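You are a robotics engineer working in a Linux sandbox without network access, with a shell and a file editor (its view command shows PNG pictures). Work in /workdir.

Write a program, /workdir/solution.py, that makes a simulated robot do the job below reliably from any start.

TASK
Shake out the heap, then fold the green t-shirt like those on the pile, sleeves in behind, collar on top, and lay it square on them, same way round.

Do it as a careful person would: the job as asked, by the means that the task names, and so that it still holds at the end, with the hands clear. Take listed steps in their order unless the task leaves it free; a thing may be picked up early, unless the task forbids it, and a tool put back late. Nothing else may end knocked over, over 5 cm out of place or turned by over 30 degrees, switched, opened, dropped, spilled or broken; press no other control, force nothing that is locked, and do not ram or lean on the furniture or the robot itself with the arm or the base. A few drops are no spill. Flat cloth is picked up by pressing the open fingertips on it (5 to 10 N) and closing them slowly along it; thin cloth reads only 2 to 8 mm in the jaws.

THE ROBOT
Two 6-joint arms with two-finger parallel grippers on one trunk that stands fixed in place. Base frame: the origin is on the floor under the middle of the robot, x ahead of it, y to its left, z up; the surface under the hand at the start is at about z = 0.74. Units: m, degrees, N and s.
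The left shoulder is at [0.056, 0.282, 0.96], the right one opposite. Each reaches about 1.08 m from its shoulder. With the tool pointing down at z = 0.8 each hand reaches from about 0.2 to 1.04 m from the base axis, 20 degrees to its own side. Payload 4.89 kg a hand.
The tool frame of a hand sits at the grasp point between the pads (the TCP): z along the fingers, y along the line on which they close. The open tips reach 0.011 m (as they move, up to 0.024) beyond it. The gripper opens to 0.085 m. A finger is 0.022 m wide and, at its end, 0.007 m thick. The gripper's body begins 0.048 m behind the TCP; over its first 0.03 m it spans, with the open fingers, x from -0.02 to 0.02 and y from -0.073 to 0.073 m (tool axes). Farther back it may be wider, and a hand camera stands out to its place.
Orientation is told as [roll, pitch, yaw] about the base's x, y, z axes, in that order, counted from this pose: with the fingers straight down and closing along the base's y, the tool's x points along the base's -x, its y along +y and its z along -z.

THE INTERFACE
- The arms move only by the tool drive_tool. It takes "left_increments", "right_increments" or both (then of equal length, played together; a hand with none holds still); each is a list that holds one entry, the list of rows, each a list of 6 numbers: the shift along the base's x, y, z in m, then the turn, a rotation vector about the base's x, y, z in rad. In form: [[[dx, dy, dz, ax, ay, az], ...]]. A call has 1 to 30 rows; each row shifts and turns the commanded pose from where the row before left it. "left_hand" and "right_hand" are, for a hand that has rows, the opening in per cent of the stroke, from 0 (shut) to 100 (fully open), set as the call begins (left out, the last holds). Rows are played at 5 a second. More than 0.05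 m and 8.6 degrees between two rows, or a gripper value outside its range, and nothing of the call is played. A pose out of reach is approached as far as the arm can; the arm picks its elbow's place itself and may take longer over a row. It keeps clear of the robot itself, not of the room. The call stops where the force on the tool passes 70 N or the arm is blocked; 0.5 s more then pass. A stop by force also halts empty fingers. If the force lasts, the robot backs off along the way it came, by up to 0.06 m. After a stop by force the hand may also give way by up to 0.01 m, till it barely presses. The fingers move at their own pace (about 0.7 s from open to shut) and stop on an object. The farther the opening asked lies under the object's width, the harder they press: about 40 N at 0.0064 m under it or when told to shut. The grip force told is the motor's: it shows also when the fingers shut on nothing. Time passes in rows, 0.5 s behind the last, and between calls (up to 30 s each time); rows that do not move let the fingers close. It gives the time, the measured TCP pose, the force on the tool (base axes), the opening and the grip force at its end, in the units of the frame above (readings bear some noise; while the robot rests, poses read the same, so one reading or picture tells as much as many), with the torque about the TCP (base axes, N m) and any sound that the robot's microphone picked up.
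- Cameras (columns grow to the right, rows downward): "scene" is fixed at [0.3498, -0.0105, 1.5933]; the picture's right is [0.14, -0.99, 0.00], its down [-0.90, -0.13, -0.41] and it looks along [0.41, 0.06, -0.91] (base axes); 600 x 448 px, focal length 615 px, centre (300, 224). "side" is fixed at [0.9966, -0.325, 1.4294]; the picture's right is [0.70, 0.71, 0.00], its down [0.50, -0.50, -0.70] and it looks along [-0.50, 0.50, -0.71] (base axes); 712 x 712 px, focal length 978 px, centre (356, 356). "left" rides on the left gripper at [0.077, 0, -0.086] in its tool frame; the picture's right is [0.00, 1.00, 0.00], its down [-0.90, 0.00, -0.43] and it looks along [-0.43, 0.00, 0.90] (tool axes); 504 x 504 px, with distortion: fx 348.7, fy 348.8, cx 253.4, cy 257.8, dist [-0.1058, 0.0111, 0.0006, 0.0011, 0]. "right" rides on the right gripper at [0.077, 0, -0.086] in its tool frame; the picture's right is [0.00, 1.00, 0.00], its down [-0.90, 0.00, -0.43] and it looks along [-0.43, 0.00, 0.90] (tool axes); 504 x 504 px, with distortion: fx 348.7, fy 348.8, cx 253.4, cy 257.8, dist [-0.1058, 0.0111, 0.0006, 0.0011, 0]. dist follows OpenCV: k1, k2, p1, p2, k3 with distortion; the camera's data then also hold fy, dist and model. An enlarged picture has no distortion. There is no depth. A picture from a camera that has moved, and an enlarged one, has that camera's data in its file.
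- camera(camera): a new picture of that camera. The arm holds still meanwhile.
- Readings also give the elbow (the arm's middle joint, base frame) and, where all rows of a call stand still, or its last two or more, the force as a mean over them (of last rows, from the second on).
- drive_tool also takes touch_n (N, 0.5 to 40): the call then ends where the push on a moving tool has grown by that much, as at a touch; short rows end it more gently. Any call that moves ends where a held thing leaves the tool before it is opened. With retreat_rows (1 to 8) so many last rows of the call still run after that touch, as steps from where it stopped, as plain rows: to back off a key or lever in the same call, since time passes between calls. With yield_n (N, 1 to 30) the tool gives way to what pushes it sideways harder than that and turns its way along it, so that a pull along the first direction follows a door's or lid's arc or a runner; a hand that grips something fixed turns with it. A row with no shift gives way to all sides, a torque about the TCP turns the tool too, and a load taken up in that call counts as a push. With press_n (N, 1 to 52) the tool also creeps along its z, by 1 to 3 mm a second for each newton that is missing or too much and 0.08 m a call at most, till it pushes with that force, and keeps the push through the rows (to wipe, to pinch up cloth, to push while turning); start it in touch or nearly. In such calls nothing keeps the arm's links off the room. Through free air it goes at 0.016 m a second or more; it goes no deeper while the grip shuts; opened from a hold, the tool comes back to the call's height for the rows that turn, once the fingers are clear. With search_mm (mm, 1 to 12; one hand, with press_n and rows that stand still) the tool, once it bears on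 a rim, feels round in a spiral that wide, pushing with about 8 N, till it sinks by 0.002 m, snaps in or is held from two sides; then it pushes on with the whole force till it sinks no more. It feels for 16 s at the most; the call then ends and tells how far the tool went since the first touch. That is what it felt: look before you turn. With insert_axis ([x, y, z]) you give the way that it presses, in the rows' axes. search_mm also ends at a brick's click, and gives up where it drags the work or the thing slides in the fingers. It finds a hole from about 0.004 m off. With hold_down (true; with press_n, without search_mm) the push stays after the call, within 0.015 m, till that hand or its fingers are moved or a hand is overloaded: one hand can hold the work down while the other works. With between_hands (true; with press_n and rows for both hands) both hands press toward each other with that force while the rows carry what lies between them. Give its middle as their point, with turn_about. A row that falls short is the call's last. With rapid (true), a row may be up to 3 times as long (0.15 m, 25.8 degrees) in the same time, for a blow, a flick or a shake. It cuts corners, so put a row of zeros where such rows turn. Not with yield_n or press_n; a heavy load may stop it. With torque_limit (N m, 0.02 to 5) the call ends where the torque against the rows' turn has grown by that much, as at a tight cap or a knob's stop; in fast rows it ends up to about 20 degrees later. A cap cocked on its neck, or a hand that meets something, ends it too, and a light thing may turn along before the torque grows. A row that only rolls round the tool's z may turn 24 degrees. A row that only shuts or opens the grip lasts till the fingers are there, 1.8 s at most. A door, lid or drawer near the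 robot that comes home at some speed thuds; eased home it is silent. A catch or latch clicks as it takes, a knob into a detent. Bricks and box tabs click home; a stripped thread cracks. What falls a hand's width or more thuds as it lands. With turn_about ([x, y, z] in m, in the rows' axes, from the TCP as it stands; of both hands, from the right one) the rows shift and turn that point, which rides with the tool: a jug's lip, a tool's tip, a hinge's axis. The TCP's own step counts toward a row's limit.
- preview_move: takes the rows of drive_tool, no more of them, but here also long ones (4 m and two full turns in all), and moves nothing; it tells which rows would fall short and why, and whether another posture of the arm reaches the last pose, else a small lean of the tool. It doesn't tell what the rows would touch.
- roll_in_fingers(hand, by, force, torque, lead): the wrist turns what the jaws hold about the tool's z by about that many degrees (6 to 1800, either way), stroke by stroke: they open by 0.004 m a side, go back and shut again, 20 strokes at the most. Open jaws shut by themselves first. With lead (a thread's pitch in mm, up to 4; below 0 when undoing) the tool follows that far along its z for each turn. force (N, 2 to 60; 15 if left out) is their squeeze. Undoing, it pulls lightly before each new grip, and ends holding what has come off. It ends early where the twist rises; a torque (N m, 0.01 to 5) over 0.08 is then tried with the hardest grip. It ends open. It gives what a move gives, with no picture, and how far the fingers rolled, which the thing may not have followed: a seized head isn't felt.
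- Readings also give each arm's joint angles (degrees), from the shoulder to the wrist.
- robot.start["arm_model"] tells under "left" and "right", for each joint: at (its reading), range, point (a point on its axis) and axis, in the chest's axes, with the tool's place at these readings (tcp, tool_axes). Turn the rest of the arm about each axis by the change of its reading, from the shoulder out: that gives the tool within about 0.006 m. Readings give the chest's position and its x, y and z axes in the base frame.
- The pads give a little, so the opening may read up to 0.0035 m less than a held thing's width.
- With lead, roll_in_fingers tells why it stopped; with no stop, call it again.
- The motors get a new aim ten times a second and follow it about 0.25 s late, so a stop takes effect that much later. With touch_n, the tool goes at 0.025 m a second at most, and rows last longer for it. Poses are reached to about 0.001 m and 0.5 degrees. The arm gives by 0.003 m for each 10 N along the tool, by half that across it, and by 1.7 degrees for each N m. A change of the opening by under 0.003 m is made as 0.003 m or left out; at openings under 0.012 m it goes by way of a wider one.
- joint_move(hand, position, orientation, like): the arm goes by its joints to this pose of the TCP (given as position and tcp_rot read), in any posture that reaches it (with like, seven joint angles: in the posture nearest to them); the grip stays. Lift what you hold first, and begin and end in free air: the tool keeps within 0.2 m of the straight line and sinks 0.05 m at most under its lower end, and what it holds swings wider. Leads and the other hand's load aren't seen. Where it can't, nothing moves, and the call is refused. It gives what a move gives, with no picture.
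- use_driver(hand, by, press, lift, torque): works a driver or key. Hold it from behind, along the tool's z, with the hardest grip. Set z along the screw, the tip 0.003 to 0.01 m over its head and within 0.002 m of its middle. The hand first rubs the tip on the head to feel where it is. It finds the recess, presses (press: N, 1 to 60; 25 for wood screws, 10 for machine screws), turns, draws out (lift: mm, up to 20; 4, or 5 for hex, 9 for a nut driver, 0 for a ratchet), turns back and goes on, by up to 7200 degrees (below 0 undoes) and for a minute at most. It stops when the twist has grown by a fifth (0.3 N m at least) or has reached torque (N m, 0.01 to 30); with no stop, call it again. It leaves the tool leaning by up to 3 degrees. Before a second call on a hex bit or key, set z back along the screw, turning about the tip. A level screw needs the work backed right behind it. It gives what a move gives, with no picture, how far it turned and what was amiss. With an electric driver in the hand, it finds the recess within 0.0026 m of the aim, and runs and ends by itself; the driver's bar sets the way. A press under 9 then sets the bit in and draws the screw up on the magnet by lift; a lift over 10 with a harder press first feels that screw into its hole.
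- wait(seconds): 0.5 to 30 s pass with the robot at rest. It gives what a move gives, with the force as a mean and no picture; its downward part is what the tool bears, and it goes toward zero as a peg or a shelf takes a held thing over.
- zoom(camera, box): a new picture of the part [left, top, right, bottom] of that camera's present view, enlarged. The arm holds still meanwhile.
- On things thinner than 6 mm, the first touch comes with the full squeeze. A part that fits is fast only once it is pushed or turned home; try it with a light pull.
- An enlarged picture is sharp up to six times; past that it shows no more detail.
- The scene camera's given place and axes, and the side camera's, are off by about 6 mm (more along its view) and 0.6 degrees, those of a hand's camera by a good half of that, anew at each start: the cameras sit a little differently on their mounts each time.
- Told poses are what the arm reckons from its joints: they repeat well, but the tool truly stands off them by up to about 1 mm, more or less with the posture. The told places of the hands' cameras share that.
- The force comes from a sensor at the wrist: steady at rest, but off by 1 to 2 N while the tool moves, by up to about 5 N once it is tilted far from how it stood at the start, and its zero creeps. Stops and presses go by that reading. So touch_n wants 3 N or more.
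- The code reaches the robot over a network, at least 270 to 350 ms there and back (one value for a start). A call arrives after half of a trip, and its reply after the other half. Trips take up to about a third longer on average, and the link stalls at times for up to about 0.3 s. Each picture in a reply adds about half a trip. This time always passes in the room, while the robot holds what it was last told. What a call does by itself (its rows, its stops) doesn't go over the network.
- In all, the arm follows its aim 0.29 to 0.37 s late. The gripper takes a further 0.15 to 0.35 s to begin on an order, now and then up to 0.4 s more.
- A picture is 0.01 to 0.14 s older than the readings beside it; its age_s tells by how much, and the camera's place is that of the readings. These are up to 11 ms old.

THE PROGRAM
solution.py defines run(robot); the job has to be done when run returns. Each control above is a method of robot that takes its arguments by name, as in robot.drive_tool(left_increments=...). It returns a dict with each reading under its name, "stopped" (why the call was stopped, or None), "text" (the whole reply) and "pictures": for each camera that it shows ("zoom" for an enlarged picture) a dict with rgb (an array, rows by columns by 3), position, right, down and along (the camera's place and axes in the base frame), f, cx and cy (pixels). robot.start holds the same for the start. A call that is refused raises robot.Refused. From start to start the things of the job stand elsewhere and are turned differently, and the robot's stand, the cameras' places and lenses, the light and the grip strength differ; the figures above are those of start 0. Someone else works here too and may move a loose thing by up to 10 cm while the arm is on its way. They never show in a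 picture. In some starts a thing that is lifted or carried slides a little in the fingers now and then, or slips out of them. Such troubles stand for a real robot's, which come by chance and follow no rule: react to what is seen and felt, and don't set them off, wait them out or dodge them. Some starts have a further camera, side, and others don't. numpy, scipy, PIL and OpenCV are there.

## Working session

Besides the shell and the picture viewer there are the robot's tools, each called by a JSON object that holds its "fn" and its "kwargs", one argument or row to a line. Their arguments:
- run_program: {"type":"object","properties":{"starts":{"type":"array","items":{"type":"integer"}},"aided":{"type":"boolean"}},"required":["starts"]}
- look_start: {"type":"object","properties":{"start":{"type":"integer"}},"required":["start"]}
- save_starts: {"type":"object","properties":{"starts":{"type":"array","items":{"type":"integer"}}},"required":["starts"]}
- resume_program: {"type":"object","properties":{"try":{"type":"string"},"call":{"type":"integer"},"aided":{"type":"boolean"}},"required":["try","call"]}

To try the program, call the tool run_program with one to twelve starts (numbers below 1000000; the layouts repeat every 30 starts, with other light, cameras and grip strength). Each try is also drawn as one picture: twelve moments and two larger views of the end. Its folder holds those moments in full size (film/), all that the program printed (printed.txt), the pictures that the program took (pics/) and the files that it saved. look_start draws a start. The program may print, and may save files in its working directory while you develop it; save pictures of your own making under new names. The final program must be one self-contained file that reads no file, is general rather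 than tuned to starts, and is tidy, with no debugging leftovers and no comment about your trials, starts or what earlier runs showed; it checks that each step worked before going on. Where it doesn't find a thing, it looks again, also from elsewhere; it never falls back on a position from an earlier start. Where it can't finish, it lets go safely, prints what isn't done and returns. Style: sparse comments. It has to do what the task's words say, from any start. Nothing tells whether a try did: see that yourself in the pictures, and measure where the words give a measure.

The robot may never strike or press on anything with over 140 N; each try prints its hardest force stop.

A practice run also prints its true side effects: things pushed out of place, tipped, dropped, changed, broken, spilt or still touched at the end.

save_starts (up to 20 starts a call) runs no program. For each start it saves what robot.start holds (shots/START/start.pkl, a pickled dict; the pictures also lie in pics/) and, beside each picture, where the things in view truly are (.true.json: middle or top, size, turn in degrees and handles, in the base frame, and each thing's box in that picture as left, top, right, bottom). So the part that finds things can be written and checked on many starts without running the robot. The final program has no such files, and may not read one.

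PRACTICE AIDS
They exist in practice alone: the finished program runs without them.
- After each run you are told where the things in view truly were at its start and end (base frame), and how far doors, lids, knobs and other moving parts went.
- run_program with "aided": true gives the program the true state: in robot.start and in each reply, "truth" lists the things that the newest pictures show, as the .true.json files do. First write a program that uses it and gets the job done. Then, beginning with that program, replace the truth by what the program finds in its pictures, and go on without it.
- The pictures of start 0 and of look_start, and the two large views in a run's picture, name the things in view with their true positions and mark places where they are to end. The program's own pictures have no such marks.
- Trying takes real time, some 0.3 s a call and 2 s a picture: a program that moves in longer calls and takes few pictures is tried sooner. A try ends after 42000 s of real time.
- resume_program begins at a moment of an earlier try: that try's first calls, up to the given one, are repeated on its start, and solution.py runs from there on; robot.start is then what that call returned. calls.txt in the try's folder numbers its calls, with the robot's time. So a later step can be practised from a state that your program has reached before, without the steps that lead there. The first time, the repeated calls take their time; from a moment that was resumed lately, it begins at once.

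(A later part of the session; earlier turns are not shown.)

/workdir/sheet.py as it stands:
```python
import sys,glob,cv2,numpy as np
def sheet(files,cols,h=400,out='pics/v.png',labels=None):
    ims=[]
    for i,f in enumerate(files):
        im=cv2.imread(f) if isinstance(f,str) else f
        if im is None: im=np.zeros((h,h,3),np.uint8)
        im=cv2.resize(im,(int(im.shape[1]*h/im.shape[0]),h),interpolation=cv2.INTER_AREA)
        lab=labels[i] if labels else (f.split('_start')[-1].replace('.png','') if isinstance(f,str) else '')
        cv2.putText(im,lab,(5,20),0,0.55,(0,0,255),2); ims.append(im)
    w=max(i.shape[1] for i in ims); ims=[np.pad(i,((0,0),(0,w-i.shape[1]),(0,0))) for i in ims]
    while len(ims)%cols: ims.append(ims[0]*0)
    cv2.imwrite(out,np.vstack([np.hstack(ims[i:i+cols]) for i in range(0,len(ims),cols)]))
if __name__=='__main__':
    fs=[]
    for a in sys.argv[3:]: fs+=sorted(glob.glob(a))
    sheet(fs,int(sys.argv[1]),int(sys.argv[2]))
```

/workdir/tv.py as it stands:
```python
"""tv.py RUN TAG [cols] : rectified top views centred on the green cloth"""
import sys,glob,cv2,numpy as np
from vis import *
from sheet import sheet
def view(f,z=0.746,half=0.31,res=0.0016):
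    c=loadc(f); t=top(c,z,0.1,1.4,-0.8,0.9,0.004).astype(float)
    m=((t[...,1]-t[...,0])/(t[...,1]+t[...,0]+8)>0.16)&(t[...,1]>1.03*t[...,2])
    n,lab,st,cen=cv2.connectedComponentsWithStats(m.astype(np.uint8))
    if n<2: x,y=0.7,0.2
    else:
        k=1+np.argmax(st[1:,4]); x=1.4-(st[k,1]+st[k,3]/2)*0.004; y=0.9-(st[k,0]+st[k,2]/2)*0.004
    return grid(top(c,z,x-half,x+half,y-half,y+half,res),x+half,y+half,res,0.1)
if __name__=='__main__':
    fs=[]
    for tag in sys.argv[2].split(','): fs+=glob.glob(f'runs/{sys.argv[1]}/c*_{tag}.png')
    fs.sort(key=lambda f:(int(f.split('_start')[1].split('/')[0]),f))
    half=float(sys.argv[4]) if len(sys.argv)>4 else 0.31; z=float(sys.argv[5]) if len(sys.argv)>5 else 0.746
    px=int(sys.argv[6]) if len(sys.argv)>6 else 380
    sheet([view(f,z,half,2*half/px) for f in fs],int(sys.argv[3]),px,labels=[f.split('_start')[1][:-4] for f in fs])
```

{"fn": "run_program", "kwargs": {
  "starts": [11,16,1,3,23,8,2,0,12,5,21,9],
  "aided": true
}}

```text
start 11: the program ran to its end; ended at 133 s after 64 calls; force stops 0; side effects: none; picture: runs/007_start11/film.png
truly, at the start (base frame, m): green t-shirt middle [0.847, 0.161, 0.772], its own corners (two of the hem, then the upper outer ends) [[0.926, 0.165, 0.741], [0.854, 0.156, 0.741], [0.798, 0.259, 0.741], [0.902, 0.084, 0.741]], the middle of its top edge [0.763, 0.183, 0.745], 20% lying open; folded blue t-shirt middle [0.75, -0.141, 0.779], turned -85.0 degrees; folded yellow t-shirt middle [0.762, -0.133, 0.758], turned -88.0 degrees; linen board middle [0.755, -0.136, 0.744], turned -86.0 degrees
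truly, at the end (base frame, m): green t-shirt middle [0.754, -0.134, 0.802], its own corners (two of the hem, then the upper outer ends) [[0.819, -0.051, 0.795], [0.812, -0.185, 0.804], [0.826, -0.134, 0.799], [0.807, -0.104, 0.795]], the middle of its top edge [0.872, -0.134, 0.774], 33% lying open; folded blue t-shirt middle [0.75, -0.141, 0.779], turned -85.0 degrees; folded yellow t-shirt middle [0.762, -0.133, 0.758], turned -88.0 degrees; linen board middle [0.755, -0.136, 0.744], turned -86.0 degrees

start 16: the program ran to its end; ended at 132 s after 64 calls; force stops 0; side effects: none; picture: runs/007_start16/film.png
truly, at the start (base frame, m): green t-shirt middle [0.847, 0.161, 0.772], its own corners (two of the hem, then the upper outer ends) [[0.926, 0.166, 0.741], [0.854, 0.157, 0.741], [0.798, 0.259, 0.741], [0.902, 0.084, 0.741]], the middle of its top edge [0.763, 0.183, 0.745], 20% lying open; folded blue t-shirt middle [0.755, -0.159, 0.779], turned -82.0 degrees; folded yellow t-shirt middle [0.766, -0.148, 0.758], turned -84.0 degrees; linen board middle [0.759, -0.153, 0.744], turned -83.0 degrees
truly, at the end (base frame, m): green t-shirt middle [0.749, -0.149, 0.803], its own corners (two of the hem, then the upper outer ends) [[0.806, -0.065, 0.796], [0.809, -0.166, 0.806], [0.795, -0.141, 0.796], [0.801, -0.112, 0.802]], the middle of its top edge [0.873, -0.152, 0.783], 33% lying open; folded blue t-shirt middle [0.755, -0.159, 0.779], turned -82.0 degrees; folded yellow t-shirt middle [0.766, -0.148, 0.758], turned -84.0 degrees; linen board middle [0.759, -0.153, 0.744], turned -83.0 degrees

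start 1: the program ran to its end; ended at 124 s after 64 calls; force stops 0; side effects: none; picture: runs/007_start1/film.png
truly, at the start (base frame, m): green t-shirt middle [0.853, 0.179, 0.772], its own corners (two of the hem, then the upper outer ends) [[0.774, 0.175, 0.741], [0.846, 0.184, 0.741], [0.902, 0.081, 0.741], [0.798, 0.256, 0.741]], the middle of its top edge [0.937, 0.157, 0.745], 21% lying open; folded blue t-shirt middle [0.764, -0.21, 0.779], turned -98.0 degrees; folded yellow t-shirt middle [0.774, -0.213, 0.758], turned -100.0 degrees; linen board middle [0.77, -0.206, 0.744], turned -99.0 degrees
truly, at the end (base frame, m): green t-shirt middle [0.766, -0.214, 0.798], its own corners (two of the hem, then the upper outer ends) [[0.856, -0.125, 0.765], [0.797, -0.316, 0.785], [0.851, -0.314, 0.767], [0.797, -0.176, 0.794]], the middle of its top edge [0.888, -0.198, 0.784], 36% lying open; folded blue t-shirt middle [0.764, -0.21, 0.779], turned -98.0 degrees; folded yellow t-shirt middle [0.774, -0.213, 0.758], turned -100.0 degrees; linen board middle [0.77, -0.206, 0.744], turned -99.0 degrees

start 3: the program ran to its end; ended at 137 s after 64 calls; force stops 0; side effects: none; picture: runs/007_start3/film.png
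truly, at the start (base frame, m): green t-shirt middle [0.853, 0.179, 0.772], its own corners (two of the hem, then the upper outer ends) [[0.774, 0.175, 0.741], [0.846, 0.184, 0.741], [0.902, 0.081, 0.741], [0.798, 0.256, 0.741]], the middle of its top edge [0.937, 0.157, 0.745], 21% lying open; folded blue t-shirt middle [0.815, -0.235, 0.779], turned -89.0 degrees; folded yellow t-shirt middle [0.825, -0.231, 0.758], turned -91.0 degrees; linen board middle [0.82, -0.23, 0.744], turned -90.0 degrees
truly, at the end (base frame, m): green t-shirt middle [0.812, -0.234, 0.805], its own corners (two of the hem, then the upper outer ends) [[0.874, -0.144, 0.796], [0.804, -0.329, 0.788], [0.891, -0.332, 0.76], [0.849, -0.199, 0.805]], the middle of its top edge [0.929, -0.221, 0.79], 32% lying open; folded blue t-shirt middle [0.815, -0.235, 0.779], turned -89.0 degrees; folded yellow t-shirt middle [0.825, -0.231, 0.758], turned -91.0 degrees; linen board middle [0.82, -0.23, 0.744], turned -90.0 degrees

start 23: the program ran to its end; ended at 129 s after 64 calls; force stops 0; side effects: none; picture: runs/007_start23/film.png
truly, at the start (base frame, m): green t-shirt middle [0.747, 0.011, 0.772], its own corners (two of the hem, then the upper outer ends) [[0.826, 0.015, 0.741], [0.754, 0.006, 0.741], [0.698, 0.109, 0.741], [0.802, -0.066, 0.741]], the middle of its top edge [0.663, 0.033, 0.745], 20% lying open; folded blue t-shirt middle [0.715, -0.385, 0.779], turned -89.0 degrees; folded yellow t-shirt middle [0.725, -0.381, 0.758], turned -91.0 degrees; linen board middle [0.72, -0.38, 0.744], turned -90.0 degrees
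truly, at the end (base frame, m): green t-shirt middle [0.709, -0.391, 0.804], its own corners (two of the hem, then the upper outer ends) [[0.763, -0.325, 0.795], [0.758, -0.458, 0.795], [0.785, -0.41, 0.791], [0.771, -0.362, 0.791]], the middle of its top edge [0.821, -0.397, 0.791], 32% lying open; folded blue t-shirt middle [0.715, -0.385, 0.779], turned -89.0 degrees; folded yellow t-shirt middle [0.725, -0.381, 0.758], turned -91.0 degrees; linen board middle [0.72, -0.38, 0.744], turned -90.0 degrees

start 8: the program ran to its end; ended at 131 s after 64 calls; force stops 0; side effects: none; picture: runs/007_start8/film.png
truly, at the start (base frame, m): green t-shirt middle [0.803, -0.02, 0.772], its own corners (two of the hem, then the upper outer ends) [[0.724, -0.025, 0.741], [0.796, -0.016, 0.741], [0.852, -0.119, 0.741], [0.748, 0.056, 0.741]], the middle of its top edge [0.887, -0.043, 0.745], 21% lying open; folded blue t-shirt middle [0.712, -0.389, 0.779], turned -76.0 degrees; folded yellow t-shirt middle [0.722, -0.376, 0.758], turned -78.0 degrees; linen board middle [0.716, -0.383, 0.744], turned -77.0 degrees
truly, at the end (base frame, m): green t-shirt middle [0.714, -0.391, 0.802], its own corners (two of the hem, then the upper outer ends) [[0.746, -0.294, 0.791], [0.77, -0.471, 0.76], [0.819, -0.432, 0.791], [0.743, -0.325, 0.792]], the middle of its top edge [0.822, -0.345, 0.787], 36% lying open; folded blue t-shirt middle [0.712, -0.389, 0.779], turned -76.0 degrees; folded yellow t-shirt middle [0.722, -0.376, 0.758], turned -78.0 degrees; linen board middle [0.716, -0.383, 0.744], turned -77.0 degrees

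start 2: the program ran to its end; ended at 138 s after 64 calls; force stops 0; side effects: none; picture: runs/007_start2/film.png
truly, at the start (base frame, m): green t-shirt middle [0.703, -0.021, 0.772], its own corners (two of the hem, then the upper outer ends) [[0.624, -0.025, 0.741], [0.696, -0.016, 0.741], [0.752, -0.119, 0.741], [0.648, 0.056, 0.741]], the middle of its top edge [0.787, -0.043, 0.745], 21% lying open; folded blue t-shirt middle [0.618, -0.389, 0.779], turned -72.0 degrees; folded yellow t-shirt middle [0.627, -0.378, 0.758], turned -75.0 degrees; linen board middle [0.621, -0.383, 0.744], turned -73.0 degrees
truly, at the end (base frame, m): green t-shirt middle [0.607, -0.385, 0.805], its own corners (two of the hem, then the upper outer ends) [[0.619, -0.271, 0.759], [0.687, -0.46, 0.805], [0.646, -0.374, 0.796], [0.649, -0.353, 0.792]], the middle of its top edge [0.728, -0.352, 0.79], 33% lying open; folded blue t-shirt middle [0.618, -0.389, 0.779], turned -72.0 degrees; folded yellow t-shirt middle [0.627, -0.378, 0.758], turned -75.0 degrees; linen board middle [0.621, -0.383, 0.744], turned -73.0 degrees

start 0: the program ran to its end; ended at 125 s after 64 calls; force stops 0; side effects: none; picture: runs/007_start0/film.png
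truly, at the start (base frame, m): green t-shirt middle [0.703, 0.079, 0.772], its own corners (two of the hem, then the upper outer ends) [[0.624, 0.075, 0.741], [0.696, 0.084, 0.741], [0.752, -0.019, 0.741], [0.648, 0.156, 0.741]], the middle of its top edge [0.787, 0.057, 0.745], 21% lying open; folded blue t-shirt middle [0.612, -0.264, 0.779], turned -78.0 degrees; folded yellow t-shirt middle [0.622, -0.252, 0.758], turned -81.0 degrees; linen board middle [0.616, -0.259, 0.744], turned -79.0 degrees
truly, at the end (base frame, m): green t-shirt middle [0.638, -0.247, 0.798], its own corners (two of the hem, then the upper outer ends) [[0.631, -0.158, 0.76], [0.655, -0.325, 0.791], [0.734, -0.29, 0.785], [0.687, -0.15, 0.763]], the middle of its top edge [0.75, -0.22, 0.754], 38% lying open; folded blue t-shirt middle [0.612, -0.264, 0.779], turned -78.0 degrees; folded yellow t-shirt middle [0.622, -0.252, 0.758], turned -81.0 degrees; linen board middle [0.616, -0.259, 0.744], turned -79.0 degrees

start 12: the program ran to its end; ended at 140 s after 64 calls; force stops 0; side effects: none; picture: runs/007_start12/film.png
truly, at the start (base frame, m): green t-shirt middle [0.697, 0.061, 0.772], its own corners (two of the hem, then the upper outer ends) [[0.776, 0.065, 0.741], [0.704, 0.056, 0.741], [0.648, 0.159, 0.741], [0.752, -0.016, 0.741]], the middle of its top edge [0.613, 0.083, 0.745], 20% lying open; folded blue t-shirt middle [0.679, -0.333, 0.779], turned -90.0 degrees; folded yellow t-shirt middle [0.689, -0.33, 0.758], turned -93.0 degrees; linen board middle [0.684, -0.328, 0.744], turned -92.0 degrees
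truly, at the end (base frame, m): green t-shirt middle [0.68, -0.341, 0.803], its own corners (two of the hem, then the upper outer ends) [[0.722, -0.237, 0.799], [0.762, -0.421, 0.798], [0.744, -0.328, 0.796], [0.755, -0.269, 0.798]], the middle of its top edge [0.795, -0.386, 0.785], 34% lying open; folded blue t-shirt middle [0.679, -0.333, 0.779], turned -90.0 degrees; folded yellow t-shirt middle [0.689, -0.33, 0.758], turned -93.0 degrees; linen board middle [0.684, -0.328, 0.744], turned -92.0 degrees

start 5: the program ran to its end; ended at 131 s after 64 calls; force stops 0; side effects: none; picture: runs/007_start5/film.png
truly, at the start (base frame, m): green t-shirt middle [0.447, 0.011, 0.772], its own corners (two of the hem, then the upper outer ends) [[0.526, 0.015, 0.741], [0.454, 0.006, 0.741], [0.398, 0.109, 0.741], [0.502, -0.066, 0.741]], the middle of its top edge [0.363, 0.033, 0.745], 20% lying open; folded blue t-shirt middle [0.364, -0.366, 0.779], turned -81.0 degrees; folded yellow t-shirt middle [0.375, -0.355, 0.758], turned -83.0 degrees; linen board middle [0.368, -0.361, 0.744], turned -82.0 degrees
truly, at the end (base frame, m): green t-shirt middle [0.394, -0.356, 0.788], its own corners (two of the hem, then the upper outer ends) [[0.326, -0.254, 0.75], [0.35, -0.464, 0.778], [0.468, -0.444, 0.754], [0.456, -0.332, 0.791]], the middle of its top edge [0.535, -0.294, 0.742], 47% lying open; folded blue t-shirt middle [0.364, -0.366, 0.779], turned -81.0 degrees; folded yellow t-shirt middle [0.375, -0.355, 0.758], turned -83.0 degrees; linen board middle [0.368, -0.361, 0.744], turned -82.0 degrees

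start 21: the program ran to its end; ended at 128 s after 64 calls; force stops 0; side effects: none; picture: runs/007_start21/film.png
truly, at the start (base frame, m): green t-shirt middle [0.803, 0.129, 0.772], its own corners (two of the hem, then the upper outer ends) [[0.724, 0.125, 0.741], [0.796, 0.134, 0.741], [0.852, 0.031, 0.741], [0.748, 0.206, 0.741]], the middle of its top edge [0.887, 0.107, 0.745], 21% lying open; folded blue t-shirt middle [0.712, -0.171, 0.779], turned -88.0 degrees; folded yellow t-shirt middle [0.722, -0.166, 0.758], turned -91.0 degrees; linen board middle [0.717, -0.166, 0.744], turned -89.0 degrees
truly, at the end (base frame, m): green t-shirt middle [0.704, -0.174, 0.803], its own corners (two of the hem, then the upper outer ends) [[0.714, -0.063, 0.749], [0.748, -0.254, 0.794], [0.785, -0.191, 0.797], [0.743, -0.142, 0.79]], the middle of its top edge [0.833, -0.174, 0.783], 35% lying open; folded blue t-shirt middle [0.712, -0.171, 0.779], turned -88.0 degrees; folded yellow t-shirt middle [0.722, -0.166, 0.758], turned -91.0 degrees; linen board middle [0.717, -0.166, 0.744], turned -89.0 degrees

start 9: the program ran to its end; ended at 129 s after 64 calls; force stops 0; side effects: none; picture: runs/007_start9/film.png
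truly, at the start (base frame, m): green t-shirt middle [0.697, 0.061, 0.772], its own corners (two of the hem, then the upper outer ends) [[0.776, 0.065, 0.741], [0.704, 0.056, 0.741], [0.648, 0.159, 0.741], [0.752, -0.016, 0.741]], the middle of its top edge [0.613, 0.083, 0.745], 20% lying open; folded blue t-shirt middle [0.615, -0.289, 0.779], turned -76.0 degrees; folded yellow t-shirt middle [0.625, -0.277, 0.758], turned -78.0 degrees; linen board middle [0.619, -0.284, 0.744], turned -77.0 degrees
truly, at the end (base frame, m): green t-shirt middle [0.606, -0.286, 0.803], its own corners (two of the hem, then the upper outer ends) [[0.641, -0.204, 0.791], [0.679, -0.343, 0.795], [0.691, -0.307, 0.793], [0.668, -0.241, 0.791]], the middle of its top edge [0.732, -0.265, 0.783], 35% lying open; folded blue t-shirt middle [0.615, -0.289, 0.779], turned -76.0 degrees; folded yellow t-shirt middle [0.625, -0.277, 0.758], turned -78.0 degrees; linen board middle [0.619, -0.284, 0.744], turned -77.0 degrees
```

```bash
cd /workdir; python3 tv.py '007_*' top_right 4 0.19 0.80 480
```

```text
(no output)
```

View /workdir/pics/v.png

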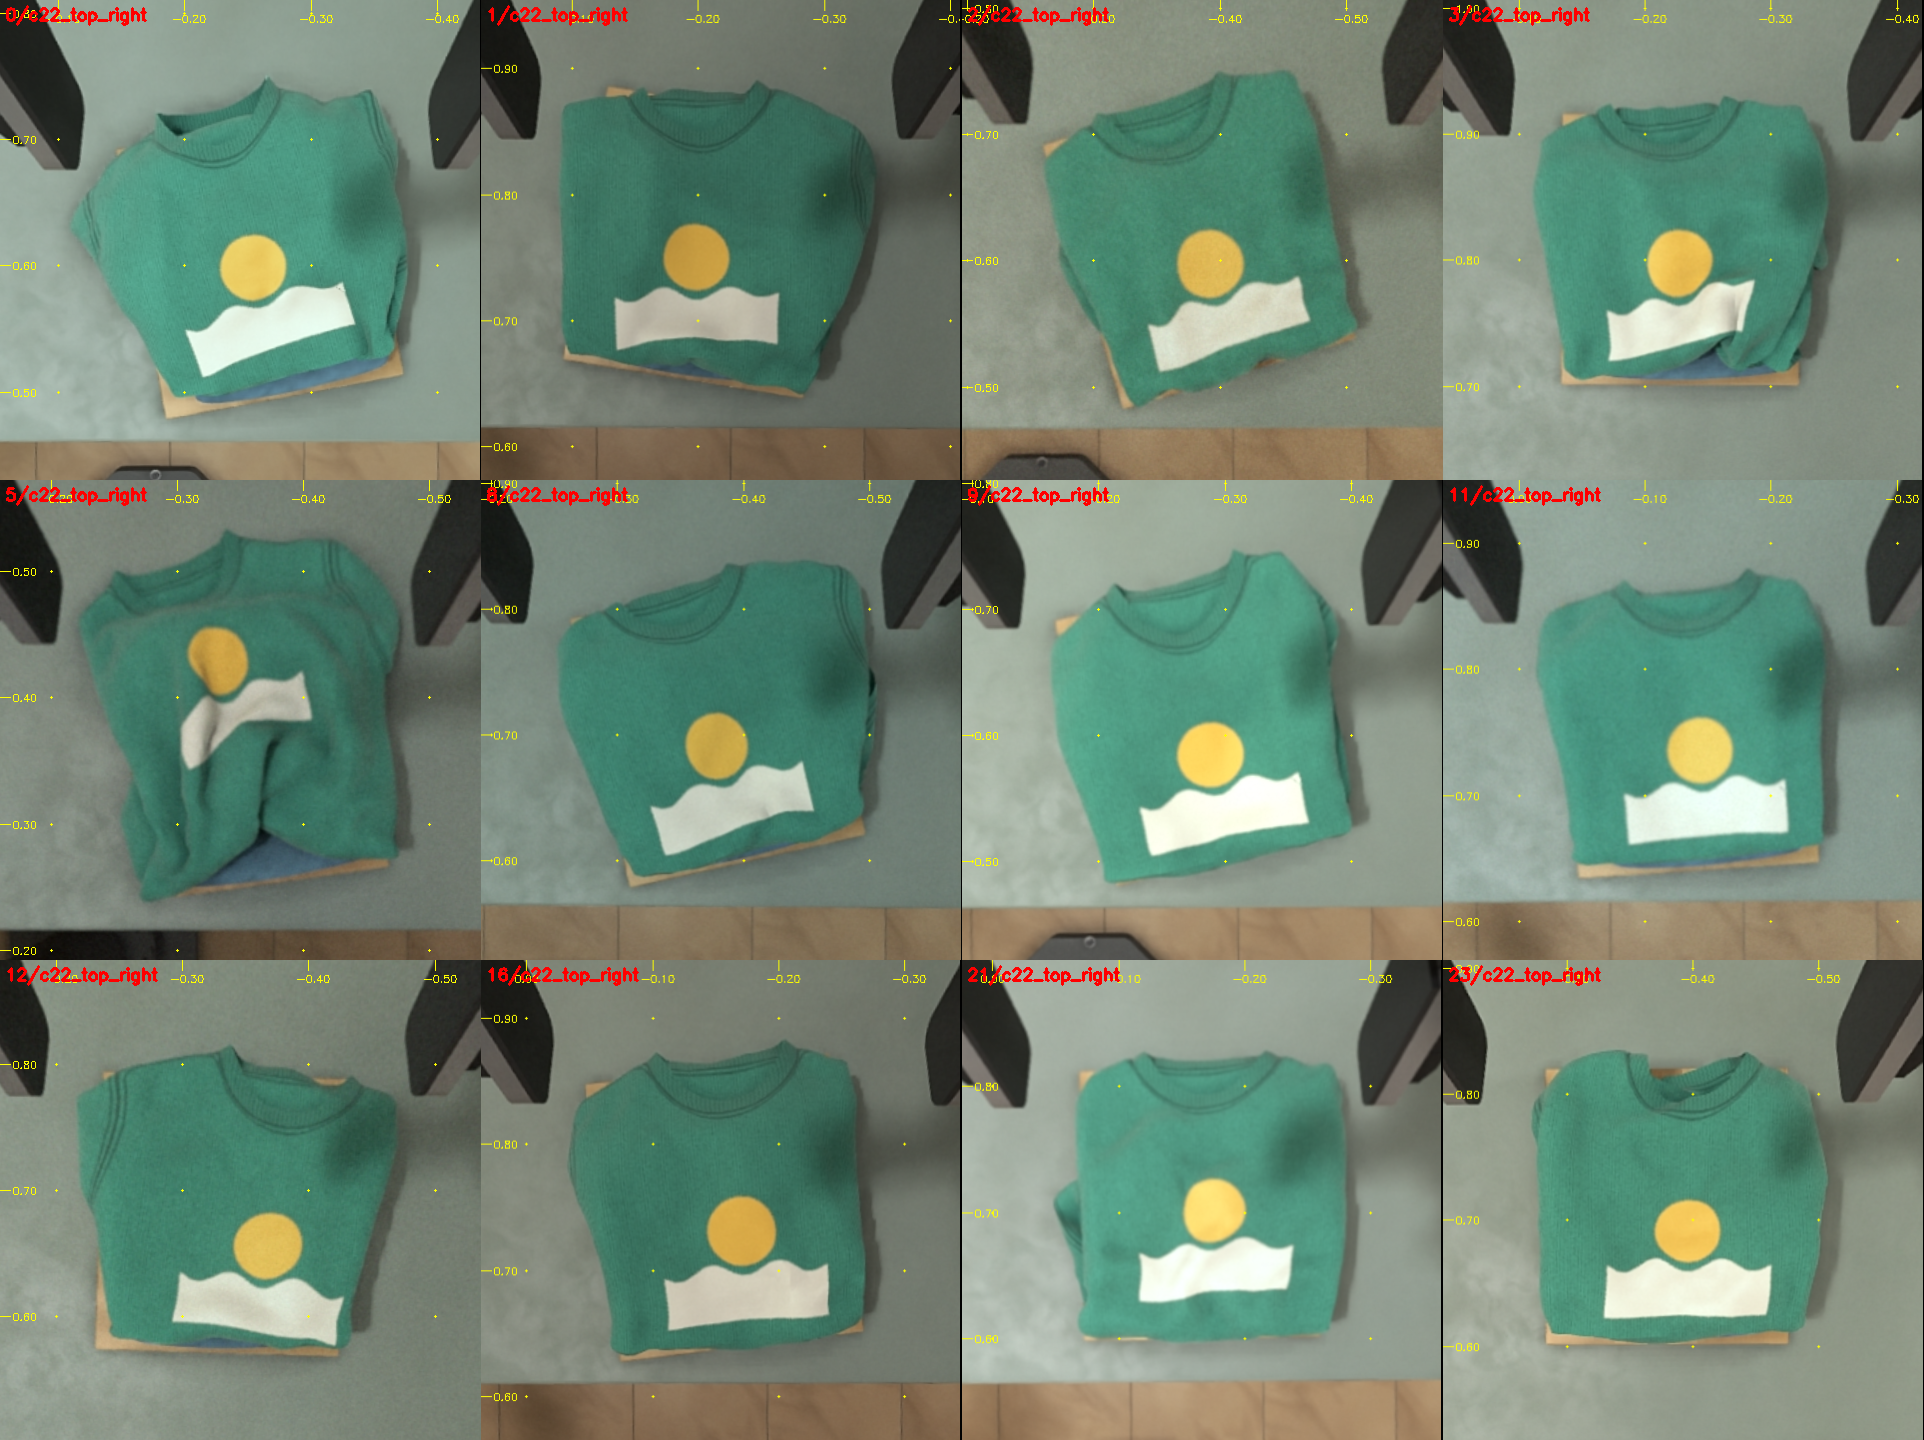

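```bash
cd /workdir; python3 tv.py '007_*' lay2_left,fold1_left,fold-1_left 6 0.27 0.746 330
```

```text
(no output)
```

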